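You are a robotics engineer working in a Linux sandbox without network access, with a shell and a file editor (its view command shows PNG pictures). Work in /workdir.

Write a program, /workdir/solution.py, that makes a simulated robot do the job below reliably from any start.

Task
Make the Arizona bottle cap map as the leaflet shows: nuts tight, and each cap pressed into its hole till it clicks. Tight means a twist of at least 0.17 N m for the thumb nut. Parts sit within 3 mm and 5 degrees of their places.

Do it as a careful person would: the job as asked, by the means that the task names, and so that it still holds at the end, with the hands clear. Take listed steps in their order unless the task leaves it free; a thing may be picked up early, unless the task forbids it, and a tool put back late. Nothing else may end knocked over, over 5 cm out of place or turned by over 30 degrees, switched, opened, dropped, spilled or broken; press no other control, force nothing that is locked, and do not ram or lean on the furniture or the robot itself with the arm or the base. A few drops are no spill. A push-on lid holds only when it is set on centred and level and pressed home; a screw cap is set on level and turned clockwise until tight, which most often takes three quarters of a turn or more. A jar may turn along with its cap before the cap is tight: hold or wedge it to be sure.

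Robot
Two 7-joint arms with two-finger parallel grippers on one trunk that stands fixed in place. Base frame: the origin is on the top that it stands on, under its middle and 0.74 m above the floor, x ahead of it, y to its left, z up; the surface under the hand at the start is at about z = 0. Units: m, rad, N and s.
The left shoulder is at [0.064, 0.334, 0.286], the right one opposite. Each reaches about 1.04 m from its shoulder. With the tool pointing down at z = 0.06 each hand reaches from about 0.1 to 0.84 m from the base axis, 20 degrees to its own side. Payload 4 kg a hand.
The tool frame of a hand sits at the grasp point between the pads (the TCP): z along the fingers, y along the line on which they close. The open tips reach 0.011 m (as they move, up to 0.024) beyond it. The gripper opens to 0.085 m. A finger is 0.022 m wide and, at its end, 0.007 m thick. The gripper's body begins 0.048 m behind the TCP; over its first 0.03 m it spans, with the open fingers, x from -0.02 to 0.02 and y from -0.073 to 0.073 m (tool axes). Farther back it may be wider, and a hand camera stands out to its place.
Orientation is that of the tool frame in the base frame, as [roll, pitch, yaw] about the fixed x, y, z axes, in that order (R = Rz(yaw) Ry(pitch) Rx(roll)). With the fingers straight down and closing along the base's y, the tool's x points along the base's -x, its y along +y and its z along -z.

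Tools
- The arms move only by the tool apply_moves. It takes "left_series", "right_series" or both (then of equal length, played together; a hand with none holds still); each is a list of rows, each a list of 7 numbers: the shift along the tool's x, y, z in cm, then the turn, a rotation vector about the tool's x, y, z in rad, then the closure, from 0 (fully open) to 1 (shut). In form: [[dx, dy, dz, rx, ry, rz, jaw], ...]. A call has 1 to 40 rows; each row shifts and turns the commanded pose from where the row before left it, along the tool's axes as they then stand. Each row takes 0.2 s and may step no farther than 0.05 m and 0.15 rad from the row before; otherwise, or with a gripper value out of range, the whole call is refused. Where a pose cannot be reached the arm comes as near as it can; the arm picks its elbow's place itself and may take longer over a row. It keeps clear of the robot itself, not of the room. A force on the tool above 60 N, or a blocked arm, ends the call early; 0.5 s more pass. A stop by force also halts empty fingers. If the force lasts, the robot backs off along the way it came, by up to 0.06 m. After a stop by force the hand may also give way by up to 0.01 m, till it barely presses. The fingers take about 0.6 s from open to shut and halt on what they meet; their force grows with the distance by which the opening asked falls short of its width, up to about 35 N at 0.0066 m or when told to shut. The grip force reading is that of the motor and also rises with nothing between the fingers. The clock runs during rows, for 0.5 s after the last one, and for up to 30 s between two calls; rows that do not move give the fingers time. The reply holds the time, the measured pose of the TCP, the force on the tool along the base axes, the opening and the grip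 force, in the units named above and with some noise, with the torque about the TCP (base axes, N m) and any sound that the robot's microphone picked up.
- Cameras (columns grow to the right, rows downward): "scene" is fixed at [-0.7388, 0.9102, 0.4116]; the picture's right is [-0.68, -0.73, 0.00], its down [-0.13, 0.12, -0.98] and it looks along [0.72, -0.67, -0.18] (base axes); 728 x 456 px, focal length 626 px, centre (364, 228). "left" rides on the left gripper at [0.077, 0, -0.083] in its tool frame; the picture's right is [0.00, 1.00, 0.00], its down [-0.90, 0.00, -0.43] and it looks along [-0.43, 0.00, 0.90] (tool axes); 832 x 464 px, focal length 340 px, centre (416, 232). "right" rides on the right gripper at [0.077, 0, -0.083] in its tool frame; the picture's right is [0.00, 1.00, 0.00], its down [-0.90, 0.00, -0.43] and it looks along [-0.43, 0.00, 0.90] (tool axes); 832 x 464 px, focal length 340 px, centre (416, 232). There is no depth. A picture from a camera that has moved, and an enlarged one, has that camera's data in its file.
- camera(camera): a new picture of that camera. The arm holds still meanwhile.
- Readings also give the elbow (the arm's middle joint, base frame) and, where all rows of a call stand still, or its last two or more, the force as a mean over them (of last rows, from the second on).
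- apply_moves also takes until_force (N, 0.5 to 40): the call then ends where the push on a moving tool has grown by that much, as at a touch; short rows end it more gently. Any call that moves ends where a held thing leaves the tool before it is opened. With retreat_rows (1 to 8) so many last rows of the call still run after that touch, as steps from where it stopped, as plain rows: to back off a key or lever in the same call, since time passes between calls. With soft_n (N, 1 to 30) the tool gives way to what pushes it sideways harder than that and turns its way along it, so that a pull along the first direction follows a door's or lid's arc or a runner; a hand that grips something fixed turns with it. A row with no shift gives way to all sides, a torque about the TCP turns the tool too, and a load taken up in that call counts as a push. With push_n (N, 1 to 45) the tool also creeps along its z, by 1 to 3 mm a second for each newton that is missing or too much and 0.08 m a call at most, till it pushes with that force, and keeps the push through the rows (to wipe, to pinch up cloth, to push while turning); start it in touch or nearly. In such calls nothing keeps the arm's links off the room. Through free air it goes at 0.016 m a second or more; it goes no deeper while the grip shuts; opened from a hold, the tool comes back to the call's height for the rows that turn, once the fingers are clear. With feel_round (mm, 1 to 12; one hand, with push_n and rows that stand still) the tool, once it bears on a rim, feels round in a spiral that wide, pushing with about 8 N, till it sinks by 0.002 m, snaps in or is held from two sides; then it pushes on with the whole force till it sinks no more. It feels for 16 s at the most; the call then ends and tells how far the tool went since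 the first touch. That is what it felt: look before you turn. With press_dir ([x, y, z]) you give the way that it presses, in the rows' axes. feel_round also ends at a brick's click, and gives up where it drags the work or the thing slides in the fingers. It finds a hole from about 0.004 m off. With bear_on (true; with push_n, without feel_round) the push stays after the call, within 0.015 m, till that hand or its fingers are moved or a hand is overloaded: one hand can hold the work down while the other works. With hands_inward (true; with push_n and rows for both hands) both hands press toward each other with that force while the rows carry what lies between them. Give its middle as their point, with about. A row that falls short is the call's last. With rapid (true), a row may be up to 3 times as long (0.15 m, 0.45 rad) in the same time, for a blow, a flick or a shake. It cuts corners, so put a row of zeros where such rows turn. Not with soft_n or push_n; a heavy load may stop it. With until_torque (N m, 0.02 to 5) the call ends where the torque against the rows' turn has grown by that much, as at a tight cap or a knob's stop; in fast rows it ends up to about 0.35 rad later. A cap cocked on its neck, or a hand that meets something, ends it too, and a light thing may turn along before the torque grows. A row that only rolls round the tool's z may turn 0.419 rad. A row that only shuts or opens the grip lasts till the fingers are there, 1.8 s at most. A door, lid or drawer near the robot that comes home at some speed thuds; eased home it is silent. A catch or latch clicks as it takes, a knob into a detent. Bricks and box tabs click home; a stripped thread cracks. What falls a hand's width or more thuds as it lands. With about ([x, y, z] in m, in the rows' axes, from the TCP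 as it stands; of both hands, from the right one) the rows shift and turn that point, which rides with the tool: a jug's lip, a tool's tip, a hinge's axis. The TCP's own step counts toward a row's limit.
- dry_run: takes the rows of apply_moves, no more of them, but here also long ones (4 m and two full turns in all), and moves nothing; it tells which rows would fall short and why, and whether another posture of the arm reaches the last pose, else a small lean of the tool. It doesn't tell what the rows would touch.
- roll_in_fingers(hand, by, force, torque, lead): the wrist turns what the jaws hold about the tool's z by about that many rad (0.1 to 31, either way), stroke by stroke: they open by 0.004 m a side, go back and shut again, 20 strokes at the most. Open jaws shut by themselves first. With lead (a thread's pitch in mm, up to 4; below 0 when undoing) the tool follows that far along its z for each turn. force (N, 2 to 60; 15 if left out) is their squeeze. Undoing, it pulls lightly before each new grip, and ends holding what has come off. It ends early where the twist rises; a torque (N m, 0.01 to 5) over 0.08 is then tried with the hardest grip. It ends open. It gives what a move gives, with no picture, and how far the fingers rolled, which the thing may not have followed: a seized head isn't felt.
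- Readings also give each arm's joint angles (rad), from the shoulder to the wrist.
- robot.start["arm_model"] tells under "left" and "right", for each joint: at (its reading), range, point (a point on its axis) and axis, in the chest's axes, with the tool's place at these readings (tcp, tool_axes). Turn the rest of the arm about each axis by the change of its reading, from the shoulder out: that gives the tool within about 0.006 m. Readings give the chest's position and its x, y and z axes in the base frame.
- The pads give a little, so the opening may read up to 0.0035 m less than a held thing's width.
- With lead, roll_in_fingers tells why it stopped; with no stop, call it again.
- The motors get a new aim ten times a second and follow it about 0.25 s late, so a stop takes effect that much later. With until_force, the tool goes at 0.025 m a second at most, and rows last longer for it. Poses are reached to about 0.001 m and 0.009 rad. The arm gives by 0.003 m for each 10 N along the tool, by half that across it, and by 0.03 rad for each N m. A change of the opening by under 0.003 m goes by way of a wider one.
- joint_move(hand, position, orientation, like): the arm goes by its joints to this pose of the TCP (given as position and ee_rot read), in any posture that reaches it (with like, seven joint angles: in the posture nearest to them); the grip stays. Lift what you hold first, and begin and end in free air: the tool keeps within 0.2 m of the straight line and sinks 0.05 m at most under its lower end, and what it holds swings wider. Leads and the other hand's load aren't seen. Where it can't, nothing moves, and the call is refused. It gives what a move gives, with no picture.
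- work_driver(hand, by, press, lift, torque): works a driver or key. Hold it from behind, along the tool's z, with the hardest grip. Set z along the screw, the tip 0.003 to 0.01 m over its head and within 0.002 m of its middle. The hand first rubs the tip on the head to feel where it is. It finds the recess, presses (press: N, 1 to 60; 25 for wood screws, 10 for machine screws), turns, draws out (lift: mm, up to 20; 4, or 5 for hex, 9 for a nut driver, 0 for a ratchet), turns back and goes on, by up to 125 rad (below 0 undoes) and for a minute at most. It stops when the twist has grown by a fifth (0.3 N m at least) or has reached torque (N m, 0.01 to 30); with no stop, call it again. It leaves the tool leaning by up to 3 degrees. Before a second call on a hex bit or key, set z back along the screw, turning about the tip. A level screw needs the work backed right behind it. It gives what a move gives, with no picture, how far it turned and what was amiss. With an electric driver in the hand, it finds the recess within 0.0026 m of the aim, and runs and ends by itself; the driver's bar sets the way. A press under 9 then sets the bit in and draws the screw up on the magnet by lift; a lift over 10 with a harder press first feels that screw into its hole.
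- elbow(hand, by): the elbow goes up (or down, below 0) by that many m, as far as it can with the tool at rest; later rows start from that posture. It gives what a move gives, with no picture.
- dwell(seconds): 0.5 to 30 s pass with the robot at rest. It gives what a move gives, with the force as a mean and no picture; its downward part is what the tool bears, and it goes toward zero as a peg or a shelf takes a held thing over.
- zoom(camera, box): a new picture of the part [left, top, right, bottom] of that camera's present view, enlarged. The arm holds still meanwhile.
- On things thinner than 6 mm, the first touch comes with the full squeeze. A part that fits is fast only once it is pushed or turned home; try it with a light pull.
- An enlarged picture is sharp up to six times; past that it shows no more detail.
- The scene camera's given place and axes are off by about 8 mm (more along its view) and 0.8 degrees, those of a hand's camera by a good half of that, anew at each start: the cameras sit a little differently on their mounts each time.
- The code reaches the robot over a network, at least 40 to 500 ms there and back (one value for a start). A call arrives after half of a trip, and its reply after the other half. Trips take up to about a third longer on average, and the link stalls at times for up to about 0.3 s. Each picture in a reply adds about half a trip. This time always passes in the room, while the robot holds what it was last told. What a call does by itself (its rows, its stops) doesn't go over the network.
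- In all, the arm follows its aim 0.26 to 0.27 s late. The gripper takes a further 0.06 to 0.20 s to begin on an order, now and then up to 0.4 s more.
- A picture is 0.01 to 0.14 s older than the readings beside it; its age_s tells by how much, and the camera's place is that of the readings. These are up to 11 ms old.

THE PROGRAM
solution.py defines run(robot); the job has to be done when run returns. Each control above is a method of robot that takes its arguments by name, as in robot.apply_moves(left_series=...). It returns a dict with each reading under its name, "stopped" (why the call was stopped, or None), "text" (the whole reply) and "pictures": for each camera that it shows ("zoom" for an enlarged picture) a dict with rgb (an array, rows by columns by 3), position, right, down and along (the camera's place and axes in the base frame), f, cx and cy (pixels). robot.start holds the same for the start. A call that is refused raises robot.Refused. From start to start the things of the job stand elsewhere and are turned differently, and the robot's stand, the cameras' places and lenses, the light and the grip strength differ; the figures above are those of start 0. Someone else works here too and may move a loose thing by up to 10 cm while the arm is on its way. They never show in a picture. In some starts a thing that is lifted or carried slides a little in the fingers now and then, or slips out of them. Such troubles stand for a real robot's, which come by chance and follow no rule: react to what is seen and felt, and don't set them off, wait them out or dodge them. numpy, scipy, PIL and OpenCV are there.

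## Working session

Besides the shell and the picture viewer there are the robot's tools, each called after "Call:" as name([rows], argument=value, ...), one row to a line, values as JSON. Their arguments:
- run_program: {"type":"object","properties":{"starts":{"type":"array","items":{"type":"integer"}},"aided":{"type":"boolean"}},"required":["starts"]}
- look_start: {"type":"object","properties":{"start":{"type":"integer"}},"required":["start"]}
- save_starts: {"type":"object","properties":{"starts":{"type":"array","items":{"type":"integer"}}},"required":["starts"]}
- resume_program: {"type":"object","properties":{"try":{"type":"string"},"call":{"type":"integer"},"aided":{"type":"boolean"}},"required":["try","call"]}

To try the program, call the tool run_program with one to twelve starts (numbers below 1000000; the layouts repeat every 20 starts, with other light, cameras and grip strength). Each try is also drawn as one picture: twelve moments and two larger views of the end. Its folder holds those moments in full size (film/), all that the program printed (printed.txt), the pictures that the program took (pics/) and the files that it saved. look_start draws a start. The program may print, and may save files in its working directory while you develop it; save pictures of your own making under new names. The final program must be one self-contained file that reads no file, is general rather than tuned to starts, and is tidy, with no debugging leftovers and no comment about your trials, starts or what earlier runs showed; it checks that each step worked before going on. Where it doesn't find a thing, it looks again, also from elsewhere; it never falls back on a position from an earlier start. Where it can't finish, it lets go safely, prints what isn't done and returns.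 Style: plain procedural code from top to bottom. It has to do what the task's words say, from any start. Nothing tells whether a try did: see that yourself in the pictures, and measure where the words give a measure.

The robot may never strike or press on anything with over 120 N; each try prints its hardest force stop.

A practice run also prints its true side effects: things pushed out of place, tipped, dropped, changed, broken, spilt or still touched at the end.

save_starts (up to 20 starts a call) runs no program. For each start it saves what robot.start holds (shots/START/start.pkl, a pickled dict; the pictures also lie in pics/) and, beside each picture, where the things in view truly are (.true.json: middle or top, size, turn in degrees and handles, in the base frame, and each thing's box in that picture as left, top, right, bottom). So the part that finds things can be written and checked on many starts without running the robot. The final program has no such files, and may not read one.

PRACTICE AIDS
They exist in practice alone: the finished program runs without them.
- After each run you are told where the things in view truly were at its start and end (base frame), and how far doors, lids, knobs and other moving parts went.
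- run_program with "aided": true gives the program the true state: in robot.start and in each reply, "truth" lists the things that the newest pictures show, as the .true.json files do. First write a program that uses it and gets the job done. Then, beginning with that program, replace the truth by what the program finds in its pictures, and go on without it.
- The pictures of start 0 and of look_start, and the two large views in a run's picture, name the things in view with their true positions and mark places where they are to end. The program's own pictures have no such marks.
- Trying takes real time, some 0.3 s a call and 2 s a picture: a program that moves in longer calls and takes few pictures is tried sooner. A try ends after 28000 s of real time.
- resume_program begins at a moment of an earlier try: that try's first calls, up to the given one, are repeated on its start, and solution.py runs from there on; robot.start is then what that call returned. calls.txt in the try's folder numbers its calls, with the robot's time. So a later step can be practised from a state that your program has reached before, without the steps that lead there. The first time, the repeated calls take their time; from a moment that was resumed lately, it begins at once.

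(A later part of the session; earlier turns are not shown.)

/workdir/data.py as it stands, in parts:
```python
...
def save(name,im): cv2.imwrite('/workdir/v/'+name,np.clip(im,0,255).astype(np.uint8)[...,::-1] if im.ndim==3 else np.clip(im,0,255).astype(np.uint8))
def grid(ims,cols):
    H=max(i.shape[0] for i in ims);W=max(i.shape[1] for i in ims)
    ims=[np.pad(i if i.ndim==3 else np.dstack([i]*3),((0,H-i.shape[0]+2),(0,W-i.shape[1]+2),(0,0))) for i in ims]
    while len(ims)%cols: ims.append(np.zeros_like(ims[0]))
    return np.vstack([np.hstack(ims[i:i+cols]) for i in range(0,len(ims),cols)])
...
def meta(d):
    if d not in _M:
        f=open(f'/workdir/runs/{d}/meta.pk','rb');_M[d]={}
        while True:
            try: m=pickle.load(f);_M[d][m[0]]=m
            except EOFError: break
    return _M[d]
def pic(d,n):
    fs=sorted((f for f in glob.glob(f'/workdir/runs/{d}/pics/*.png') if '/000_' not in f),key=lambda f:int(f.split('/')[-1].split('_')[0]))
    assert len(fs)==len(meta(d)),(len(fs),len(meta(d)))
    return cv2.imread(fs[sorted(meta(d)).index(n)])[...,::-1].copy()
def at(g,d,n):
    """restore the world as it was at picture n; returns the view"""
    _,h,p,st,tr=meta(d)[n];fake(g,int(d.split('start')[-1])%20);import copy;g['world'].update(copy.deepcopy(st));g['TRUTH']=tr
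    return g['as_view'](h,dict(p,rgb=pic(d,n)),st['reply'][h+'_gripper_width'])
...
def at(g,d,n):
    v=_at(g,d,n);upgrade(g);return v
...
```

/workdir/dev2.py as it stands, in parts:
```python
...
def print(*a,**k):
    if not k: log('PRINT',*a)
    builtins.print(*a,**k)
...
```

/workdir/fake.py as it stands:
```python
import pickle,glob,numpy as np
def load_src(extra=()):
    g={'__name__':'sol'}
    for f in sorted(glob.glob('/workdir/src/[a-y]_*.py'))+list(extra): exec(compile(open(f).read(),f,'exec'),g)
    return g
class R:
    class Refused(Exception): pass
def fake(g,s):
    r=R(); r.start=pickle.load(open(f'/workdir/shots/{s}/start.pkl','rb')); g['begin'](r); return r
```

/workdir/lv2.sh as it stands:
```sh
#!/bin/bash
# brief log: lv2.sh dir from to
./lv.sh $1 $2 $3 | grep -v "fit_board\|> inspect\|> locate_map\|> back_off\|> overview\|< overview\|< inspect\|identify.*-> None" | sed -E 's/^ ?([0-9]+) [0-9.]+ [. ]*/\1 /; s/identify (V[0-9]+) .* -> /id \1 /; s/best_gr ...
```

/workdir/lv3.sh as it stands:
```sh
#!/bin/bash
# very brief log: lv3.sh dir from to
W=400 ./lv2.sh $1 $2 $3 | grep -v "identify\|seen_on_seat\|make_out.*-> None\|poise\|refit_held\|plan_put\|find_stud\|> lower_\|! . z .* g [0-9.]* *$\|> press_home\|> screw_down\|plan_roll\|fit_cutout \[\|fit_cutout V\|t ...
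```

Call:
run_program(starts=[20,21,22,23,24,25,26,27,28,29,30,31], aided=false)

```text
start 20: the program ran to its end; ended at 1402 s after 894 calls; force stops 0; side effects: none; picture: runs/041_start20/film.png
truly, at the start (base frame, m): map plaque middle [0.27, 0.045, 0.024], turned -88.0 degrees; plywood state cutout middle [0.258, 0.322, 0.041], turned -85.0 degrees; spacer middle [0.559, -0.294, 0.006], turned -152.0 degrees; spacer middle [0.065, -0.139, 0.006], turned -78.0 degrees; thumb nut middle [0.296, -0.475, 0.008], turned -18.0 degrees; thumb nut middle [0.435, -0.383, 0.008], turned 80.0 degrees; thumb nut middle [0.456, -0.202, 0.008], turned 150.0 degrees; yellow bottle cap middle [0.379, -0.193, 0.021], turned 0.0 degrees; yellow bottle cap middle [0.315, -0.379, 0.021], turned 0.0 degrees; red bottle cap middle [0.379, -0.131, 0.021], turned 0.0 degrees; yellow bottle cap middle [0.379, -0.255, 0.021], turned 0.0 degrees; red bottle cap middle [0.251, -0.255, 0.021], turned 0.0 degrees; red bottle cap middle [0.315, -0.255, 0.021], turned 0.0 degrees; white bottle cap middle [0.251, -0.131, 0.021], turned 0.0 degrees; red bottle cap middle [0.315, -0.317, 0.021], turned 0.0 degrees; blue bottle cap middle [0.315, -0.193, 0.021], turned 0.0 degrees
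truly, at the end (base frame, m): map plaque middle [0.27, 0.045, 0.024], turned -88.0 degrees; plywood state cutout middle [0.276, 0.047, 0.035], turned -88.0 degrees; thumb nut middle [0.374, 0.106, 0.045], turned 95.0 degrees; thumb nut middle [0.38, -0.033, 0.045], turned -147.0 degrees; thumb nut middle [0.18, 0.02, 0.045], turned -139.0 degrees; yellow bottle cap middle [0.375, 0.011, 0.039], turned 2.0 degrees; yellow bottle cap middle [0.372, 0.064, 0.039], turned 1.0 degrees; red bottle cap middle [0.288, -0.019, 0.039], turned 10.0 degrees; yellow bottle cap middle [0.332, 0.036, 0.039], turned 76.0 degrees; red bottle cap middle [0.335, -0.017, 0.039], turned -12.0 degrees; red bottle cap middle [0.284, 0.087, 0.04], turned -3.0 degrees; white bottle cap middle [0.286, 0.034, 0.039], turned 32.0 degrees; red bottle cap middle [0.33, 0.089, 0.039], turned 9.0 degrees; blue bottle cap middle [0.241, 0.032, 0.039], turned -28.0 degrees; blue bottle cap middle [0.199, 0.068, 0.039], turned 75.0 degrees; blue bottle cap middle [0.238, 0.086, 0.039], turned -2.0 degrees
The map is finished.

start 21: the program ran to its end; ended at 2049 s after 1286 calls; force stops 0; side effects: none; picture: runs/041_start21/film.png
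truly, at the start (base frame, m): map plaque middle [0.316, 0.11, 0.024], turned -82.0 degrees; plywood state cutout middle [0.307, 0.383, 0.041], turned -95.0 degrees; spacer middle [0.221, -0.129, 0.016], turned -47.0 degrees; spacer middle [0.284, -0.459, 0.006], turned -19.0 degrees; spacer middle [0.543, -0.214, 0.006], turned -102.0 degrees; thumb nut middle [0.507, -0.354, 0.008], turned 16.0 degrees; yellow bottle cap middle [0.429, -0.143, 0.021], turned 0.0 degrees; yellow bottle cap middle [0.365, -0.329, 0.021], turned 0.0 degrees; red bottle cap middle [0.429, -0.081, 0.021], turned 0.0 degrees; yellow bottle cap middle [0.429, -0.205, 0.021], turned 0.0 degrees; red bottle cap middle [0.301, -0.205, 0.021], turned 0.0 degrees; red bottle cap middle [0.365, -0.205, 0.021], turned 0.0 degrees; white bottle cap middle [0.301, -0.081, 0.021], turned 0.0 degrees; red bottle cap middle [0.365, -0.267, 0.021], turned 0.0 degrees; blue bottle cap middle [0.365, -0.143, 0.021], turned 0.0 degrees; blue bottle cap middle [0.429, -0.329, 0.021], turned 0.0 degrees
truly, at the end (base frame, m): map plaque middle [0.314, 0.111, 0.024], turned -83.0 degrees; plywood state cutout middle [0.319, 0.114, 0.035], turned -83.0 degrees; thumb nut middle [0.412, 0.181, 0.045], turned 56.0 degrees; thumb nut middle [0.226, 0.079, 0.045], turned -84.0 degrees; thumb nut middle [0.429, 0.043, 0.045], turned 177.0 degrees; yellow bottle cap middle [0.42, 0.087, 0.039], turned -19.0 degrees; yellow bottle cap middle [0.414, 0.139, 0.039], turned 12.0 degrees; red bottle cap middle [0.383, 0.054, 0.039], turned -13.0 degrees; yellow bottle cap middle [0.376, 0.107, 0.039], turned 76.0 degrees; red bottle cap middle [0.337, 0.048, 0.039], turned -13.0 degrees; red bottle cap middle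 [0.323, 0.154, 0.039], turned 77.0 degrees; white bottle cap middle [0.33, 0.101, 0.039], turned 31.0 degrees; red bottle cap middle [0.369, 0.161, 0.039], turned -27.0 degrees; blue bottle cap middle [0.292, 0.043, 0.039], turned 51.0 degrees; blue bottle cap middle [0.241, 0.128, 0.039], turned -10.0 degrees; blue bottle cap middle [0.285, 0.096, 0.039], turned 90.0 degrees
blue 13: the blue slipped out of the left hand
blue 9: no hand can get above [ 0.23 -0.04  0.01]
The map is finished.

start 22: the program ran to its end; ended at 1652 s after 903 calls; force stops 0; side effects: none; picture: runs/041_start22/film.png
truly, at the start (base frame, m): map plaque middle [0.373, 0.049, 0.024], turned -92.0 degrees; plywood state cutout middle [0.37, 0.318, 0.041], turned -85.0 degrees; spacer middle [0.386, -0.437, 0.006], turned -142.0 degrees; spacer middle [0.202, -0.307, 0.006], turned -65.0 degrees; spacer middle [0.308, -0.383, 0.016], turned -46.0 degrees; thumb nut middle [0.332, -0.337, 0.018], turned -154.0 degrees; thumb nut middle [0.263, -0.373, 0.018], turned -91.0 degrees; thumb nut middle [0.545, -0.203, 0.008], turned -49.0 degrees; yellow bottle cap middle [0.479, -0.193, 0.021], turned 0.0 degrees; yellow bottle cap middle [0.415, -0.379, 0.021], turned 0.0 degrees; red bottle cap middle [0.479, -0.131, 0.021], turned 0.0 degrees; yellow bottle cap middle [0.479, -0.255, 0.021], turned 0.0 degrees; red bottle cap middle [0.351, -0.255, 0.021], turned 0.0 degrees; red bottle cap middle [0.415, -0.255, 0.021], turned 0.0 degrees; white bottle cap middle [0.351, -0.131, 0.021], turned 0.0 degrees; red bottle cap middle [0.415, -0.317, 0.021], turned 0.0 degrees
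truly, at the end (base frame, m): map plaque middle [0.372, 0.049, 0.024], turned -93.0 degrees; plywood state cutout middle [0.377, 0.049, 0.035], turned -93.0 degrees; thumb nut middle [0.281, 0.032, 0.045], turned -96.0 degrees; thumb nut middle [0.481, 0.101, 0.045], turned 45.0 degrees; thumb nut middle [0.475, -0.038, 0.045], turned -15.0 degrees; yellow bottle cap middle [0.472, 0.004, 0.039], turned -33.0 degrees; yellow bottle cap middle [0.475, 0.057, 0.039], turned 62.0 degrees; red bottle cap middle [0.43, -0.021, 0.039], turned 0.0 degrees; yellow bottle cap middle [0.433, 0.033, 0.039], turned 16.0 degrees; red bottle cap middle [0.383, -0.018, 0.039], turned -23.0 degrees; red bottle cap middle [0.435, 0.086, 0.039], turned 77.0 degrees; white bottle cap middle [0.386, 0.035, 0.039], turned 3.0 degrees; red bottle cap middle [0.388, 0.088, 0.039], turned 71.0 degrees; blue bottle cap middle [0.303, 0.076, 0.039], turned 27.0 degrees; blue bottle cap middle [0.341, 0.037, 0.039], turned 16.0 degrees; blue bottle cap middle [0.288, -0.016, 0.039], turned 16.0 degrees
The map is finished.

start 23: the program ran to its end; ended at 1390 s after 860 calls; force stops 0; side effects: none; picture: runs/041_start23/film.png
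truly, at the start (base frame, m): map plaque middle [0.331, 0.12, 0.024], turned -97.0 degrees; plywood state cutout middle [0.329, 0.427, 0.041], turned -78.0 degrees; spacer middle [0.516, -0.412, 0.006], turned 23.0 degrees; spacer middle [0.306, -0.188, 0.016], turned -29.0 degrees; spacer middle [0.446, -0.387, 0.006], turned 173.0 degrees; thumb nut middle [0.24, -0.065, 0.008], turned 113.0 degrees; thumb nut middle [0.262, -0.318, 0.018], turned 50.0 degrees; thumb nut middle [0.568, -0.213, 0.008], turned 64.0 degrees; yellow bottle cap middle [0.479, -0.143, 0.021], turned 0.0 degrees; yellow bottle cap middle [0.415, -0.329, 0.021], turned 0.0 degrees; red bottle cap middle [0.479, -0.081, 0.021], turned 0.0 degrees; yellow bottle cap middle [0.479, -0.205, 0.021], turned 0.0 degrees; red bottle cap middle [0.351, -0.205, 0.021], turned 0.0 degrees; red bottle cap middle [0.415, -0.205, 0.021], turned 0.0 degrees; white bottle cap middle [0.351, -0.081, 0.021], turned 0.0 degrees; red bottle cap middle [0.415, -0.267, 0.021], turned 0.0 degrees
truly, at the end (base frame, m): map plaque middle [0.332, 0.12, 0.024], turned -97.0 degrees; plywood state cutout middle [0.336, 0.12, 0.035], turned -97.0 degrees; thumb nut middle [0.427, 0.026, 0.045], turned 179.0 degrees; thumb nut middle [0.444, 0.164, 0.045], turned -168.0 degrees; thumb nut middle [0.239, 0.11, 0.045], turned -78.0 degrees; yellow bottle cap middle [0.428, 0.069, 0.039], turned 46.0 degrees; yellow bottle cap middle [0.434, 0.121, 0.039], turned 27.0 degrees; red bottle cap middle [0.384, 0.047, 0.039], turned 28.0 degrees; yellow bottle cap middle [0.39, 0.1, 0.039], turned 73.0 degrees; red bottle cap middle [0.337, 0.053, 0.039], turned 64.0 degrees; red bottle cap middle [0.397, 0.153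, 0.039], turned 69.0 degrees; white bottle cap middle [0.344, 0.106, 0.039], turned 49.0 degrees; red bottle cap middle [0.35, 0.159, 0.039], turned 26.0 degrees; blue bottle cap middle [0.242, 0.062, 0.039], turned 26.0 degrees; blue bottle cap middle [0.264, 0.153, 0.039], turned 36.0 degrees; blue bottle cap middle [0.299, 0.111, 0.039], turned 75.0 degrees
The map is finished.

start 24: the program ran to its end; ended at 1762 s after 948 calls; force stops 0; side effects: none; picture: runs/041_start24/film.png
truly, at the start (base frame, m): map plaque middle [0.214, 0.098, 0.024], turned -90.0 degrees; plywood state cutout middle [0.276, 0.39, 0.041], turned -63.0 degrees; spacer middle [0.457, -0.394, 0.006], turned 46.0 degrees; spacer middle [0.496, -0.286, 0.006], turned -146.0 degrees; spacer middle [0.257, -0.346, 0.016], turned -1.0 degrees; thumb nut middle [0.309, -0.311, 0.018], turned 92.0 degrees; thumb nut middle [0.497, -0.141, 0.008], turned 157.0 degrees; thumb nut middle [0.498, -0.339, 0.008], turned 56.0 degrees; yellow bottle cap middle [0.429, -0.143, 0.021], turned 0.0 degrees; yellow bottle cap middle [0.365, -0.329, 0.021], turned 0.0 degrees; red bottle cap middle [0.429, -0.081, 0.021], turned 0.0 degrees; yellow bottle cap middle [0.429, -0.205, 0.021], turned 0.0 degrees; red bottle cap middle [0.301, -0.205, 0.021], turned 0.0 degrees; red bottle cap middle [0.365, -0.205, 0.021], turned 0.0 degrees; white bottle cap middle [0.301, -0.081, 0.021], turned 0.0 degrees; red bottle cap middle [0.365, -0.267, 0.021], turned 0.0 degrees
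truly, at the end (base frame, m): map plaque middle [0.214, 0.097, 0.024], turned -91.0 degrees; plywood state cutout middle [0.219, 0.098, 0.035], turned -91.0 degrees; thumb nut middle [0.321, 0.153, 0.045], turned -66.0 degrees; thumb nut middle [0.123, 0.078, 0.045], turned -18.0 degrees; thumb nut middle [0.319, 0.014, 0.045], turned -86.0 degrees; yellow bottle cap middle [0.315, 0.056, 0.039], turned -46.0 degrees; yellow bottle cap middle [0.316, 0.109, 0.039], turned 2.0 degrees; red bottle cap middle [0.227, 0.03, 0.039], turned -23.0 degrees; yellow bottle cap middle [0.274, 0.083, 0.039], turned 76.0 degrees; red bottle cap middle [0.228, 0.137, 0.039], turned 78.0 degrees; red bottle cap middle [0.274, 0.03, 0.039], turned 60.0 degrees; white bottle cap middle [0.227, 0.084, 0.039], turned 26.0 degrees; red bottle cap middle [0.275, 0.137, 0.039], turned 40.0 degrees; blue bottle cap middle [0.182, 0.085, 0.039], turned 3.0 degrees; blue bottle cap middle [0.143, 0.123, 0.039], turned 106.0 degrees; blue bottle cap middle [0.182, 0.031, 0.039], turned 47.0 degrees
The map is finished.

start 25: the program ran to its end; ended at 1517 s after 899 calls; force stops 0; side effects: none; picture: runs/041_start25/film.png
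truly, at the start (base frame, m): map plaque middle [0.325, 0.113, 0.024], turned -91.0 degrees; plywood state cutout middle [0.329, 0.378, 0.041], turned -85.0 degrees; spacer middle [0.262, -0.401, 0.006], turned -81.0 degrees; spacer middle [0.313, -0.27, 0.016], turned 101.0 degrees; spacer middle [0.586, -0.182, 0.006], turned -130.0 degrees; thumb nut middle [0.253, -0.132, 0.018], turned 137.0 degrees; thumb nut middle [0.153, -0.101, 0.008], turned -142.0 degrees; thumb nut middle [0.522, -0.298, 0.008], turned 142.0 degrees; yellow bottle cap middle [0.429, -0.143, 0.021], turned 0.0 degrees; yellow bottle cap middle [0.365, -0.329, 0.021], turned 0.0 degrees; red bottle cap middle [0.429, -0.081, 0.021], turned 0.0 degrees; yellow bottle cap middle [0.429, -0.205, 0.021], turned 0.0 degrees; red bottle cap middle [0.301, -0.205, 0.021], turned 0.0 degrees; red bottle cap middle [0.365, -0.205, 0.021], turned 0.0 degrees; white bottle cap middle [0.301, -0.081, 0.021], turned 0.0 degrees; red bottle cap middle [0.365, -0.267, 0.021], turned 0.0 degrees
truly, at the end (base frame, m): map plaque middle [0.324, 0.112, 0.024], turned -91.0 degrees; plywood state cutout middle [0.328, 0.113, 0.035], turned -91.0 degrees; thumb nut middle [0.428, 0.028, 0.045], turned -170.0 degrees; thumb nut middle [0.431, 0.166, 0.045], turned -150.0 degrees; thumb nut middle [0.232, 0.093, 0.045], turned 152.0 degrees; yellow bottle cap middle [0.424, 0.07, 0.039], turned -14.0 degrees; yellow bottle cap middle [0.425, 0.123, 0.039], turned 102.0 degrees; red bottle cap middle [0.335, 0.046, 0.039], turned -30.0 degrees; yellow bottle cap middle [0.384, 0.098, 0.039], turned 13.0 degrees; red bottle cap middle [0.385, 0.151, 0.039], turned 1.0 degrees; red bottle cap middle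 [0.382, 0.044, 0.039], turned 32.0 degrees; white bottle cap middle [0.337, 0.099, 0.039], turned 2.0 degrees; red bottle cap middle [0.338, 0.152, 0.039], turned 33.0 degrees; blue bottle cap middle [0.292, 0.1, 0.039], turned 0.0 degrees; blue bottle cap middle [0.293, 0.154, 0.039], turned 115.0 degrees; blue bottle cap middle [0.253, 0.139, 0.039], turned 30.0 degrees
yellow 1: the cap does not lie at its hole
The map is finished.

start 26: the program ran to its end; ended at 1452 s after 882 calls; force stops 0; side effects: none; picture: runs/041_start26/film.png
truly, at the start (base frame, m): map plaque middle [0.321, 0.018, 0.024], turned -96.0 degrees; plywood state cutout middle [0.377, 0.29, 0.041], turned -98.0 degrees; spacer middle [0.222, -0.451, 0.006], turned 65.0 degrees; spacer middle [0.233, -0.326, 0.006], turned -31.0 degrees; thumb nut middle [0.207, -0.213, 0.008], turned -164.0 degrees; thumb nut middle [0.402, -0.494, 0.008], turned -75.0 degrees; thumb nut middle [0.573, -0.441, 0.008], turned -119.0 degrees; yellow bottle cap middle [0.479, -0.243, 0.021], turned 0.0 degrees; yellow bottle cap middle [0.415, -0.429, 0.021], turned 0.0 degrees; red bottle cap middle [0.479, -0.181, 0.021], turned 0.0 degrees; yellow bottle cap middle [0.479, -0.305, 0.021], turned 0.0 degrees; red bottle cap middle [0.351, -0.305, 0.021], turned 0.0 degrees; red bottle cap middle [0.415, -0.305, 0.021], turned 0.0 degrees; white bottle cap middle [0.351, -0.181, 0.021], turned 0.0 degrees; red bottle cap middle [0.415, -0.367, 0.021], turned 0.0 degrees; blue bottle cap middle [0.415, -0.243, 0.021], turned 0.0 degrees
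truly, at the end (base frame, m): map plaque middle [0.321, 0.018, 0.024], turned -97.0 degrees; plywood state cutout middle [0.325, 0.019, 0.035], turned -97.0 degrees; thumb nut middle [0.417, -0.075, 0.045], turned -107.0 degrees; thumb nut middle [0.433, 0.063, 0.045], turned 46.0 degrees; thumb nut middle [0.228, 0.008, 0.045], turned 4.0 degrees; yellow bottle cap middle [0.417, -0.032, 0.039], turned 14.0 degrees; yellow bottle cap middle [0.423, 0.021, 0.039], turned 99.0 degrees; red bottle cap middle [0.373, -0.054, 0.039], turned 25.0 degrees; yellow bottle cap middle [0.379, -0.001, 0.039], turned 75.0 degrees; red bottle cap middle [0.339, 0.058, 0.039], turned -59.0 degrees; red bottle cap middle [0.326, -0.049, 0.039], turned 70.0 degrees; white bottle cap middle [0.333, 0.005, 0.039], turned -6.0 degrees; red bottle cap middle [0.385, 0.052, 0.039], turned -3.0 degrees; blue bottle cap middle [0.288, 0.01, 0.039], turned -64.0 degrees; blue bottle cap middle [0.294, 0.063, 0.039], turned 31.0 degrees; blue bottle cap middle [0.252, 0.052, 0.039], turned 44.0 degrees
The map is finished.

start 27: the program ran to its end; ended at 1300 s after 798 calls; force stops 0; side effects: none; picture: runs/041_start27/film.png
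truly, at the start (base frame, m): map plaque middle [0.313, 0.054, 0.024], turned -86.0 degrees; plywood state cutout middle [0.331, 0.321, 0.041], turned -86.0 degrees; spacer middle [0.566, -0.387, 0.006], turned -32.0 degrees; spacer middle [0.182, -0.402, 0.006], turned -140.0 degrees; thumb nut middle [0.137, -0.134, 0.008], turned 93.0 degrees; thumb nut middle [0.178, -0.192, 0.008], turned 4.0 degrees; thumb nut middle [0.504, -0.229, 0.008], turned 107.0 degrees; yellow bottle cap middle [0.429, -0.193, 0.021], turned 0.0 degrees; yellow bottle cap middle [0.365, -0.379, 0.021], turned 0.0 degrees; red bottle cap middle [0.429, -0.131, 0.021], turned 0.0 degrees; yellow bottle cap middle [0.429, -0.255, 0.021], turned 0.0 degrees; red bottle cap middle [0.301, -0.255, 0.021], turned 0.0 degrees; red bottle cap middle [0.365, -0.255, 0.021], turned 0.0 degrees; white bottle cap middle [0.301, -0.131, 0.021], turned 0.0 degrees; red bottle cap middle [0.365, -0.317, 0.021], turned 0.0 degrees; blue bottle cap middle [0.365, -0.193, 0.021], turned 0.0 degrees
truly, at the end (base frame, m): map plaque middle [0.313, 0.055, 0.024], turned -86.0 degrees; plywood state cutout middle [0.318, 0.055, 0.035], turned -86.0 degrees; thumb nut middle [0.415, 0.118, 0.045], turned 106.0 degrees; thumb nut middle [0.224, 0.028, 0.045], turned -166.0 degrees; thumb nut middle [0.424, -0.02, 0.045], turned -49.0 degrees; yellow bottle cap middle [0.418, 0.021, 0.039], turned 46.0 degrees; yellow bottle cap middle [0.414, 0.074, 0.039], turned 6.0 degrees; red bottle cap middle [0.332, -0.011, 0.039], turned 20.0 degrees; yellow bottle cap middle [0.375, 0.045, 0.039], turned -45.0 degrees; red bottle cap middle [0.379, -0.008, 0.039], turned 10.0 degrees; red bottle cap middle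 [0.325, 0.095, 0.039], turned 16.0 degrees; white bottle cap middle [0.328, 0.042, 0.039], turned -1.0 degrees; red bottle cap middle [0.372, 0.098, 0.039], turned 58.0 degrees; blue bottle cap middle [0.241, 0.074, 0.039], turned 59.0 degrees; blue bottle cap middle [0.283, 0.039, 0.039], turned 10.0 degrees; blue bottle cap middle [0.287, -0.014, 0.039], turned 21.0 degrees
The map is finished.

start 28: the program ran to its end; ended at 1826 s after 1102 calls; force stops 0; side effects: none; picture: runs/041_start28/film.png
truly, at the start (base frame, m): map plaque middle [0.333, 0.1, 0.024], turned -90.0 degrees; plywood state cutout middle [0.297, 0.384, 0.041], turned -117.0 degrees; spacer middle [0.499, -0.196, 0.006], turned -96.0 degrees; spacer middle [0.261, -0.183, 0.016], turned 114.0 degrees; spacer middle [0.169, -0.127, 0.006], turned -82.0 degrees; thumb nut middle [0.141, -0.232, 0.008], turned -150.0 degrees; thumb nut middle [0.141, -0.053, 0.008], turned 43.0 degrees; thumb nut middle [0.221, -0.364, 0.013], turned -17.0 degrees; yellow bottle cap middle [0.429, -0.143, 0.021], turned 0.0 degrees; yellow bottle cap middle [0.365, -0.329, 0.021], turned 0.0 degrees; red bottle cap middle [0.429, -0.081, 0.021], turned 0.0 degrees; yellow bottle cap middle [0.429, -0.205, 0.021], turned 0.0 degrees; red bottle cap middle [0.301, -0.205, 0.021], turned 0.0 degrees; red bottle cap middle [0.365, -0.205, 0.021], turned 0.0 degrees; white bottle cap middle [0.301, -0.081, 0.021], turned 0.0 degrees; red bottle cap middle [0.365, -0.267, 0.021], turned 0.0 degrees
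truly, at the end (base frame, m): map plaque middle [0.336, 0.102, 0.024], turned -91.0 degrees; plywood state cutout middle [0.341, 0.104, 0.035], turned -91.0 degrees; thumb nut middle [0.245, 0.082, 0.045], turned -8.0 degrees; thumb nut middle [0.441, 0.019, 0.045], turned 153.0 degrees; thumb nut middle [0.443, 0.158, 0.045], turned 98.0 degrees; yellow bottle cap middle [0.438, 0.062, 0.039], turned -13.0 degrees; yellow bottle cap middle [0.438, 0.115, 0.039], turned 115.0 degrees; red bottle cap middle [0.349, 0.037, 0.039], turned -11.0 degrees; yellow bottle cap middle [0.397, 0.089, 0.039], turned 74.0 degrees; red bottle cap middle [0.398, 0.143, 0.039], turned 41.0 degrees; red bottle cap middle [0.396, 0.036, 0.039], turned 2.0 degrees; white bottle cap middle [0.35, 0.09, 0.039], turned 30.0 degrees; red bottle cap middle [0.351, 0.144, 0.039], turned 69.0 degrees; blue bottle cap middle [0.254, 0.036, 0.039], turned 18.0 degrees; blue bottle cap middle [0.266, 0.129, 0.039], turned 84.0 degrees; blue bottle cap middle [0.306, 0.144, 0.039], turned -71.0 degrees
spacer 1: the spacer slipped out of the left hand
nut 1: the nut slipped out of the left hand
blue 12: the cap does not lie at its hole
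The map is finished.

start 29: the program ran to its end; ended at 1684 s after 828 calls; force stops 0; side effects: none; picture: runs/041_start29/film.png
truly, at the start (base frame, m): map plaque middle [0.283, 0.05, 0.024], turned -90.0 degrees; plywood state cutout middle [0.251, 0.304, 0.041], turned -85.0 degrees; spacer middle [0.089, -0.132, 0.006], turned -178.0 degrees; spacer middle [0.329, -0.48, 0.006], turned 51.0 degrees; spacer middle [0.173, -0.314, 0.016], turned 30.0 degrees; thumb nut middle [0.186, -0.361, 0.018], turned 67.0 degrees; thumb nut middle [0.118, -0.175, 0.008], turned 58.0 degrees; thumb nut middle [0.113, -0.039, 0.008], turned -178.0 degrees; yellow bottle cap middle [0.379, -0.193, 0.021], turned 0.0 degrees; yellow bottle cap middle [0.315, -0.379, 0.021], turned 0.0 degrees; red bottle cap middle [0.379, -0.131, 0.021], turned 0.0 degrees; yellow bottle cap middle [0.379, -0.255, 0.021], turned 0.0 degrees; red bottle cap middle [0.251, -0.255, 0.021], turned 0.0 degrees; red bottle cap middle [0.315, -0.255, 0.021], turned 0.0 degrees; white bottle cap middle [0.251, -0.131, 0.021], turned 0.0 degrees; red bottle cap middle [0.315, -0.317, 0.021], turned 0.0 degrees
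truly, at the end (base frame, m): map plaque middle [0.283, 0.05, 0.024], turned -90.0 degrees; plywood state cutout middle [0.289, 0.052, 0.035], turned -90.0 degrees; thumb nut middle [0.192, 0.03, 0.045], turned 136.0 degrees; thumb nut middle [0.389, -0.032, 0.045], turned 143.0 degrees; thumb nut middle [0.39, 0.107, 0.045], turned 13.0 degrees; yellow bottle cap middle [0.386, 0.012, 0.039], turned 47.0 degrees; yellow bottle cap middle [0.386, 0.065, 0.039], turned 73.0 degrees; red bottle cap middle [0.345, -0.015, 0.039], turned 6.0 degrees; yellow bottle cap middle [0.345, 0.039, 0.039], turned -45.0 degrees; red bottle cap middle [0.298, 0.092, 0.039], turned -31.0 degrees; red bottle cap middle [0.298, -0.015, 0.039], turned 62.0 degrees; white bottle cap middle [0.298, 0.039, 0.039], turned 33.0 degrees; red bottle cap middle [0.345, 0.092, 0.039], turned 75.0 degrees; blue bottle cap middle [0.253, 0.039, 0.039], turned 44.0 degrees; blue bottle cap middle [0.213, 0.076, 0.039], turned 30.0 degrees; blue bottle cap middle [0.253, 0.092, 0.039], turned 87.0 degrees
The map is finished.

start 30: the program ran to its end; ended at 3203 s after 1782 calls; force stops 0; side effects: map state is still touched; picture: runs/041_start30/film.png
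truly, at the start (base frame, m): map plaque middle [0.322, 0.131, 0.024], turned -85.0 degrees; plywood state cutout middle [0.284, 0.416, 0.041], turned -90.0 degrees; spacer middle [0.034, -0.237, 0.006], turned 63.0 degrees; spacer middle [0.596, -0.245, 0.006], turned 137.0 degrees; spacer middle [0.579, -0.153, 0.006], turned -141.0 degrees; thumb nut middle [0.245, -0.314, 0.018], turned 40.0 degrees; thumb nut middle [0.484, -0.145, 0.008], turned 167.0 degrees; thumb nut middle [0.475, -0.399, 0.008], turned 149.0 degrees; yellow bottle cap middle [0.429, -0.143, 0.021], turned 0.0 degrees; yellow bottle cap middle [0.365, -0.329, 0.021], turned 0.0 degrees; red bottle cap middle [0.429, -0.081, 0.021], turned 0.0 degrees; yellow bottle cap middle [0.429, -0.205, 0.021], turned 0.0 degrees; red bottle cap middle [0.301, -0.205, 0.021], turned 0.0 degrees; red bottle cap middle [0.365, -0.205, 0.021], turned 0.0 degrees; white bottle cap middle [0.301, -0.081, 0.021], turned 0.0 degrees; red bottle cap middle [0.365, -0.267, 0.021], turned 0.0 degrees
truly, at the end (base frame, m): map plaque middle [0.324, 0.145, 0.024], turned -86.0 degrees; plywood state cutout middle [0.329, 0.146, 0.035], turned -86.0 degrees; thumb nut middle [0.435, 0.07, 0.045], turned 62.0 degrees; thumb nut middle [0.426, 0.209, 0.045], turned -139.0 degrees; thumb nut middle [0.234, 0.118, 0.045], turned -86.0 degrees; yellow bottle cap middle [0.428, 0.112, 0.039], turned -9.0 degrees; yellow bottle cap middle [0.365, -0.329, 0.021], turned 0.0 degrees; red bottle cap middle [0.342, 0.08, 0.039], turned -1.0 degrees; yellow bottle cap middle [0.429, -0.205, 0.021], turned 0.0 degrees; red bottle cap middle [0.301, -0.205, 0.021], turned 0.0 degrees; red bottle cap middle [0.365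, -0.205, 0.021], turned 0.0 degrees; white bottle cap middle [0.389, 0.083, 0.039], turned 29.0 degrees; red bottle cap middle [0.365, -0.267, 0.021], turned 0.0 degrees; blue bottle cap middle [0.365, -0.143, 0.021], turned 0.0 degrees; blue bottle cap middle [0.429, -0.329, 0.021], turned 0.0 degrees; blue bottle cap middle [0.429, -0.267, 0.021], turned 0.0 degrees
white 7: no white part could be picked up
white 7: no hand can get above [0.25 0.07 0.04]
eturn play(hand, steps, **options)
  File "solution.py", line 383, in play
    return call("apply_moves", **{hand + "_series": rows}, **options)
  File "solution.py", line 367, in call
    reply = world["reply"] = getattr(world["robot"], control)(**arguments)
                             ~~~~~~~~~~~~~~~~~~~~~~~~~~~~~~~~^^^^^^^^^^^^^
  File "solution.py", line 2323, in w
    if world.get('reply',{}).get('clock',0)>DEV.get('cap',3200): raise RuntimeError('dev time cap')
                                                                 ^^^^^^^^^^^^^^^^^^^^^^^^^^^^^^^^^^
RuntimeError: dev time cap

start 31: the program ran to its end; ended at 1609 s after 880 calls; force stops 0; side effects: none; picture: runs/041_start31/film.png
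truly, at the start (base frame, m): map plaque middle [0.255, 0.121, 0.024], turned 93.0 degrees; plywood state cutout middle [0.378, 0.381, 0.041], turned -89.0 degrees; spacer middle [0.537, -0.147, 0.006], turned 29.0 degrees; spacer middle [0.449, -0.424, 0.006], turned 146.0 degrees; spacer middle [0.238, -0.204, 0.006], turned 157.0 degrees; thumb nut middle [0.555, -0.314, 0.008], turned -127.0 degrees; thumb nut middle [0.23, -0.116, 0.008], turned -37.0 degrees; thumb nut middle [0.539, -0.362, 0.008], turned 71.0 degrees; yellow bottle cap middle [0.479, -0.143, 0.021], turned 0.0 degrees; yellow bottle cap middle [0.415, -0.329, 0.021], turned 0.0 degrees; red bottle cap middle [0.479, -0.081, 0.021], turned 0.0 degrees; yellow bottle cap middle [0.479, -0.205, 0.021], turned 0.0 degrees; red bottle cap middle [0.351, -0.205, 0.021], turned 0.0 degrees; red bottle cap middle [0.415, -0.205, 0.021], turned 0.0 degrees; white bottle cap middle [0.351, -0.081, 0.021], turned 0.0 degrees; red bottle cap middle [0.415, -0.267, 0.021], turned 0.0 degrees
truly, at the end (base frame, m): map plaque middle [0.256, 0.119, 0.024], turned 93.0 degrees; plywood state cutout middle [0.252, 0.118, 0.035], turned 93.0 degrees; spacer middle [0.154, 0.057, 0.026], turned -35.0 degrees; thumb nut middle [0.345, 0.145, 0.045], turned -99.0 degrees; thumb nut middle [0.145, 0.196, 0.045], turned -144.0 degrees; thumb nut middle [0.153, 0.057, 0.045], turned -109.0 degrees; yellow bottle cap middle [0.156, 0.1, 0.039], turned 16.0 degrees; yellow bottle cap middle [0.153, 0.153, 0.039], turned 121.0 degrees; red bottle cap middle [0.198, 0.075, 0.039], turned 73.0 degrees; yellow bottle cap middle [0.195, 0.128, 0.039], turned 72.0 degrees; red bottle cap middle [0.239, 0.184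, 0.039], turned 32.0 degrees; red bottle cap middle [0.245, 0.077, 0.039], turned 88.0 degrees; white bottle cap middle [0.242, 0.131, 0.039], turned 13.0 degrees; red bottle cap middle [0.192, 0.182, 0.039], turned 111.0 degrees; blue bottle cap middle [0.329, 0.098, 0.039], turned 86.0 degrees; blue bottle cap middle [0.284, 0.187, 0.039], turned 72.0 degrees
The map is finished.
```

```bash
cd /workdir; tail -qn1 runs/041_start*/log.txt; W=100 ./lv3.sh 041_start30 0 1800 | cut -c1-3500
```

```text
 894 1402.2 END real 2900 cpu 78
1286 2048.8 END real 4039 cpu 242
 903 1652.3 END real 3319 cpu 97
 860 1390.0 END real 2943 cpu 71
 948 1762.0 END real 3642 cpu 87
 899 1517.2 END real 3205 cpu 94
 882 1451.7 END real 2966 cpu 83
 798 1299.8 END real 2906 cpu 76
1102 1826.1 END real 3713 cpu 155
 828 1684.2 END real 3295 cpu 84
1782 3202.9 END real 5792 cpu 743
 880 1609.3 END real 3271 cpu 76
0 > survey|15 fit_mount right [V12,V15] -> True {'right': array([.003, .006, -.004 , .001, -.011, -.000]), 'lef|15 fit_mount left [V5,V7,V9] -> True {'right': array([.003, .006, -.004 , .001, -.011, -.000]), 'lef|15 find_room [V5,V7,V9,V12,V15] -> None ((array([.48, .1 , 0.]), .215), np.float64(-.527999999999998|15 > calibrate right [V5,V7,V9,V12,V15]|23 fit_mount right L6 -> True {'right': array([.002, .005 , -.007, -.000, -.011, -.006]), 'left': ar|23 > calibrate left L9|33 fit_mount left L7 -> True {'right': array([.002, .005 , -.007, -.000, -.011, -.006]), 'left': arr|33 list_caps L13 -> None Counter({'red': 5, 'blue': 5, 'yellow': 3})|35 see nut([.245 -.314 .017] .58)|38 see nut([.475 -.398 .007] .62)|40 see nut([.484 -.145 .009] .80)|43 see spacer([.579 -.152 .006] .46)|45 see spacer([.034 -.236 .006] .48)|51 see spacer([.194 .186 .018][.99 .08 .13] .25)
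88 > fit_spacer spacer 1|88 grip right .61 lean -30 side)|95 see spacer([.196 .187 .021][-.93 -.07 .36] .29)|188 grip right .74 lean -15 side)|250 see spacer([.596 -.244 .006] .49)|285 grip right .42 lean 0 side)
319 > fit_spacer spacer 2|319 grip right .78 lean -30 side)
397 > fit_spacer spacer 0|397 grip left .92 lean -22 side)
428 > fit_cutout_on_studs cutout 0|428 > locate_cutout|437 plan_cutout -> left 1.35 lean 0)|437 > take_cutout left 1.35 lean 0)|461 lower_cutout [.327 .132 -1.491] .038 .025 -> .000
464 > fit_nut nut 1|464 grip left .09 lean 0 side)|548 touch 3 -> .052
549 > fit_nut nut 2|549 grip right .21 lean 0 side)|640 touch 3 -> .052
641 > fit_nut nut 0|641 grip right .95 lean 0 side)|743 touch 3 -> .052
744 > fit_cap red 7|744 grip right .06 lean 0 side)|775 see red([.341 .064 .039] .65)|780 touch 18 -> .041
781 > fit_cap red 4|781 grip right .14 lean 0 side)|793 pick False|793 grip right 1.39 lean 0 side)|817 see red([.387 .069 .039] .51)|823 touch 18 -> .041|826 see red([.387 .069 .039] .52)|830 touch 30 -> .040
831 > fit_cap yellow 1|831 grip right .02 lean 0 side)|870 see yellow([.426 .099 .039] .51)|876 touch 18 -> .041
877 > fit_cap white 6|1011 see white([.295 .059 .039]DOWN .35)|1011 grip left 6.65 lean -40 I side)|1023 pick False|1023 grip left 7.36 lean -40 I side)|1034 pick False|1034 grip left 8.60 lean -40 I side)|1049 pick False|1049 grip left 9.86 lean -40 I side)|1062 pick False|1062 grip left 11.14 lean -40 I side)|1062 CLEAR|1062 drag [-0. -.005 0.] [-0. -.025 0.]|1079 see white([.296 .062 .039]DOWN .34)|1079 grip left 6.77 lean -40 I side)|1097 pick False|1097 grip left 8.04 lean -40 I side)|1104 see white([.295 .060 .037][.03 .24 -.97] .30)|1104 grip right 7.99 lean -40 I side)|1119 pick False|1119 grip right 9.47 lean -40 I side)|1137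 pick False|1137 grip right 10.52 lean -40 I side)|1148 pick False|1148 grip right 11.54 lean -40 I side)|1148 CLEAR|1148 drag [.000 .005 -0.] [0. .025 0.]|1167 see white([.297 .080 .041]DOWN .44)|1167 grip left 6.25 lean -40 I side)|1181 pick False|1181 grip left 7.41 lean -40 I side)|1194 pick False|1194 grip left 8.88 lean -30 I side)|1211 pick False|1211 grip left 9.97 lean -40 I side)|1221 pick False|1221 grip right 11.35 lean -40 I side)|1221 CLEAR|1221 drag [-0. -.005 0.] [-0. -.025 0.]|1253 see white([.294 .08 .036]DOWN .39)|1253 grip right 7.97 lean -40 I side)|1266 pick False|1266 grip left 8.86 lean -40 I side)|1281 pick False|1281 grip left 10.34 lean -40 I side)|1294 pick False|1294 grip left 11.36 lean -40 I side)|1305 pick False|1305 PRINT white 7: no white part could be picked up
1322 > fit_cap white 6|1322 grip left 7.57 lean -40 I side)|1337 pick False|1337 grip left 8.84 lean -40 I side)|1348 pick False|1348 grip left 10.08 lean -40 I side)|1361 pick False|1361 grip left 11.42 lean -40 I side)|1373 pick False|1373 grip left 12.71 lean -40 I side)|1373 CLEAR|1373 drag [-.002 -.004 0.] [-.012 -.021 0.]|1385 see white([.295 .078 .039]DOWN .45)|1385 grip left 6.74 lean -40 I side)|1392 see white([.293 .077 .039]DOWN .30)|1392 grip left 6.80 lean -40 I side)|1403 pick False|1403 grip left 7.97 lean -40 I side)|1413 pick False|1413 grip left 8.88 lean -40 I side)|1430 pick False|1430 grip left 10.51 lean -40 I side)|1443 pick False|1443 grip left 11.24 lean -40 I side)|1443 CLEAR|1443 drag [-.004 .002 0.] [-.021 .012 0.]|1457 see white([.293 .079 .038][-.2 -.12 -.97] .30)|1457 grip left 6.75 lean -40 I side)|1477 pick False|1477 grip left 7.99 lean -40 I side)|1487 pick False|1487 grip left 9.31 lean -40 I side)|1503 pick False|1503 grip left 10.51 lean -40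 I side)|1524 see white([.242 .075 .039]DOWN .38)|1524 grip left 10.45 lean -40 I side)|1540 pick False|1540 grip left 11.68 lean -40 I side)|1540 CLEAR|1540 drag [.004 -.001 0.] [.024 -.006 0.]|1554 see white([.243 .075 .035]DOWN .44)|1554 grip right inf lean 0 I side)|1554 CLEAR|1554 drag [.002 -.004 0.] [.012 -.021 0.]|1554 PRINT white 7: no hand can get above [.25 .07 .04]
1556 > fit_cap white 6|1557 see white([.334 .133 .039]DOWN .38)|1578 see white([.242 .074 .039]DOWN .40)|1578 grip left 6.77 lean -40 I side)|1590 pick False|1590 grip left 7.89 lean -40 I side)|1601 pick False|1601 grip left 9.19 lean -40 I side)|1609 pick False|1609 grip left 10.50 lean -40 I side)|1616 see white([.243 .073 .039]DOWN .37)|1616 grip left 10.51 lean -40 I side)|1627 pick False|1627 grip left 11.87 lean -40 I side)|1627 CLEAR|1627 drag [.005 0. 0.] [.025 0. 0.]|1641 see white([.244 .072 .039]DOWN .38)|1641 grip right 6.95 lean 50 I side)|1658 pick False|1658 grip right 8.11 lean -40 I side)|1670 pick False|1670 grip left 9.17 lean -40 I side)|1687 pick False|1687 grip left 10.39 lean -40 I side)|1697 pick False|1697 grip left 11.70 lean -40 I side)|1697 CLEAR|1697 drag [.004 -.002 0.] [.021 -.012 0.]|1708 see white([.247 .069 .042]DOWN .40)|1708 grip left 6.19 lean -40 I side)|1726 pick False|1726 grip left 7.53 lean -40 I side)|1731 see white([.247 .070 .041]DOWN .35)|1731 grip left 7.72 lean -30 I side)|1743 pick False|1743 grip left 8.78 lean -40 I side)|1754 pick False|1754 grip left 10.05 lean -40 I side)|1767 pick False|1767 grip left 11.13 lean -40 I side)|1767 CLEAR|1767 drag [.004 -.002 0.] [.021 -.012 0.]|1782 CRASH Traceback (most recent call last):|1782 END real 5792 cpu 743|
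```

```bash
cd /workdir && cat data.py && ls runs/041_start30/pics | head -30 && cat sh.py
```

```text
from fake import *
import json,cv2
np.set_printoptions(precision=4,suppress=True,linewidth=170)
def rdir(s): return f'/workdir/runs/{"010" if s<10 else "011"}_start{s}'
def views(g,s,d=None,pat='sv*.pkl'):
    return [g['as_view'](**pickle.load(open(f,'rb'))) for f in sorted(glob.glob((d or rdir(s))+'/'+pat))]
def truth(s):
    seen={}
    for f in glob.glob(f'/workdir/shots/{s}/pics/*.true.json'):
        for t in json.load(open(f))['things']: seen[(t['name'],tuple(t['centre']))]=t
    T=list(seen.values())
    extra={0:[(0.052,-0.069,0.006),(0.065,-0.139,0.006)],16:[(0.215,-0.274,0.006)]}.get(s,[])
    return T+[dict(name='spacer',centre=list(c),yaw=0,tilt=0) for c in extra]
def save(name,im): cv2.imwrite('/workdir/v/'+name,np.clip(im,0,255).astype(np.uint8)[...,::-1] if im.ndim==3 else np.clip(im,0,255).astype(np.uint8))
def grid(ims,cols):
    H=max(i.shape[0] for i in ims);W=max(i.shape[1] for i in ims)
    ims=[np.pad(i if i.ndim==3 else np.dstack([i]*3),((0,H-i.shape[0]+2),(0,W-i.shape[1]+2),(0,0))) for i in ims]
    while len(ims)%cols: ims.append(np.zeros_like(ims[0]))
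    return np.vstack([np.hstack(ims[i:i+cols]) for i in range(0,len(ims),cols)])
def ortho(g,v,x0,x1,y0,y1,res,z):
    X,Y=np.meshgrid(np.arange(x1,x0,-res),np.arange(y1,y0,-res),indexing='ij')
    uv=(g['project'](v,np.stack([X,Y,np.full_like(X,z)],-1))-0.5).astype(np.float32)
    return cv2.remap(v['rgb'],uv[...,0],uv[...,1],cv2.INTER_LINEAR)
def ready(g,s):
    fake(g,s); g['world']['mount'].update(pickle.load(open('/workdir/mounts.pkl','rb'))[s]); return views(g,s)
def scene(g,s):
    fake(g,s); g['world'].update(pickle.load(open('/workdir/scenes.pkl','rb'))[s]); return views(g,s)
def run_world(g,d):
    s=int(d.split('start')[-1]); fake(g,s); g['world'].update(pickle.load(open(d+'/W.pk','rb'))); return s
def V1(g,d,n): return g['as_view'](**pickle.load(open(f'{d}/{n}.pkl','rb')))
def draw(g,v,outline,c,R,im=None,col=(0,255,0)):
    im=np.ascontiguousarray(v['rgb'].clip(0,255).astype(np.uint8)) if im is None else im
    P,_=outline((v['at']-c)@R)
    for u in g['project'](v,c+P@R.T)-0.5: cv2.circle(im,tuple(int(x) for x in np.round(np.clip(u,-9999,9999)*16)),16,col,-1,cv2.LINE_AA,4)
    return im
_M={}
def meta(d):
    if d not in _M:
        f=open(f'/workdir/runs/{d}/meta.pk','rb');_M[d]={}
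        while True:
            try: m=pickle.load(f);_M[d][m[0]]=m
            except EOFError: break
    return _M[d]
def pic(d,n):
    fs=sorted((f for f in glob.glob(f'/workdir/runs/{d}/pics/*.png') if '/000_' not in f),key=lambda f:int(f.split('/')[-1].split('_')[0]))
    assert len(fs)==len(meta(d)),(len(fs),len(meta(d)))
    return cv2.imread(fs[sorted(meta(d)).index(n)])[...,::-1].copy()
def at(g,d,n):
    """restore the world as it was at picture n; returns the view"""
    _,h,p,st,tr=meta(d)[n];fake(g,int(d.split('start')[-1])%20);import copy;g['world'].update(copy.deepcopy(st));g['TRUTH']=tr
    return g['as_view'](h,dict(p,rgb=pic(d,n)),st['reply'][h+'_gripper_width'])
def upgrade(g):
    W=g['world'];W.setdefault('sill end',W['back wall']-.58)
    if W['back wall']!=.635: W['sill end']=W['back wall']-.58
    for k,(p,h,t) in list(W['blocks'].items()):
        if np.ndim(h)==1: W['blocks'][k]=(p,g['OUTLINE'] if k=='cutout' else g['SQUARE']*h,t)
_at,_scene=at,scene
def at(g,d,n):
    v=_at(g,d,n);upgrade(g);return v
def scene(g,s):
    v=_scene(g,s);upgrade(g);return v
000_left.json
000_left.png
000_right.json
000_right.png
000_scene.json
000_scene.png
006_left.json
006_left.png
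009_left.json
009_left.png
012_left.json
012_left.png
016_right.json
016_right.png
020_right.json
020_right.png
023_right.json
023_right.png
026_right.json
026_right.png
028_right.json
028_right.png
031_right.json
031_right.png
037_left.json
037_left.png
040_left.json
040_left.png
043_left.json
043_left.png
import sys
from data import *
d=sys.argv[1]; d=sorted(glob.glob('/workdir/runs/*'))[-1] if d=='.' else d
cols=int(sys.argv[2]);f=float(sys.argv[3]);ims=[]
for n in sys.argv[4:]:
  for fn in sorted(glob.glob(f'{d}/{n}.pkl')):
    im=cv2.resize(pickle.load(open(fn,'rb'))['picture']['rgb'],None,fx=f,fy=f,interpolation=cv2.INTER_AREA); cv2.putText(im,fn.split('/')[-1][:-4],(3,12),0,0.45,(0,255,0),1); ims.append(im)
save('a.png',grid(ims,cols))
```

```bash
cd /workdir && cat > /tmp/a.py <<'E'
from t33 import *; import t33; g=t33.g=load_src()
d='041_start30'; M=meta(d); ns=[n for n in M if n<=33]; print(ns)
ims=[cv2.resize(pic(d,n),None,fx=.5,fy=.5,interpolation=cv2.INTER_AREA) for n in ns]
save('a.png',grid(ims,4))
v=at(g,d,35); W=g['world']; mount=copy.deepcopy(W['mount']) if 0 else W['mount']
views=[g['as_view'](M[n][1],dict(M[n][2],rgb=pic(d,n)),M[n][3]['reply'][M[n][1]+'_gripper_width']) for n in ns]
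for cap in W['loose']:
    if cap['name'] in('blue','yellow'): continue
    print(cap['name'],cap['centre'])
    if abs(cap['centre'][1]+.081)<.01:
      for n,v in zip(ns,views):
        if g['in_sight'](v,cap['centre']+.016*g['heading'](g['SIDES'])).all(): print('   ',n,v['hand'],g['tone_of'](v,cap).round(2),g['names_by_tone'](v,cap))
E
./py /tmp/a.py
```

```text
[5, 7, 9, 12, 15, 17, 19, 21, 23, 27, 29, 31, 33]
red [ 0.3013 -0.2045  0.0211]
red [ 0.3014 -0.0804  0.0211]
    5 left [0.19 0.24] ['red']
    7 left [0.19 0.25] ['red']
    9 left [0.26 0.28] ['red']
    12 right [ 0.07 -0.08] ['white']
    15 right [ 0.06 -0.08] ['white']
    17 right [0.08 0.09] ['white']
    23 right [ 0.08 -0.03] ['white']
    27 left [0.2 0.2] ['red']
    29 left [0.24 0.27] ['red']
    31 left [0.17 0.24] ['red']
red [ 0.3655 -0.2666  0.0211]
red [ 0.3653 -0.2045  0.0211]
red [ 0.4297 -0.0802  0.0211]
    5 left [0.38 1.45] ['red']
    7 left [0.32 1.34] ['red']
    12 right [0.09 0.89] ['red']
    19 right [0.21 1.29] ['red']
    21 right [0.25 1.2 ] ['red']
    27 left [0.35 1.34] ['red']
    29 left [0.34 1.49] ['red']
    31 left [0.4  1.25] ['red']
    33 left [0.42 1.37] ['red']
```

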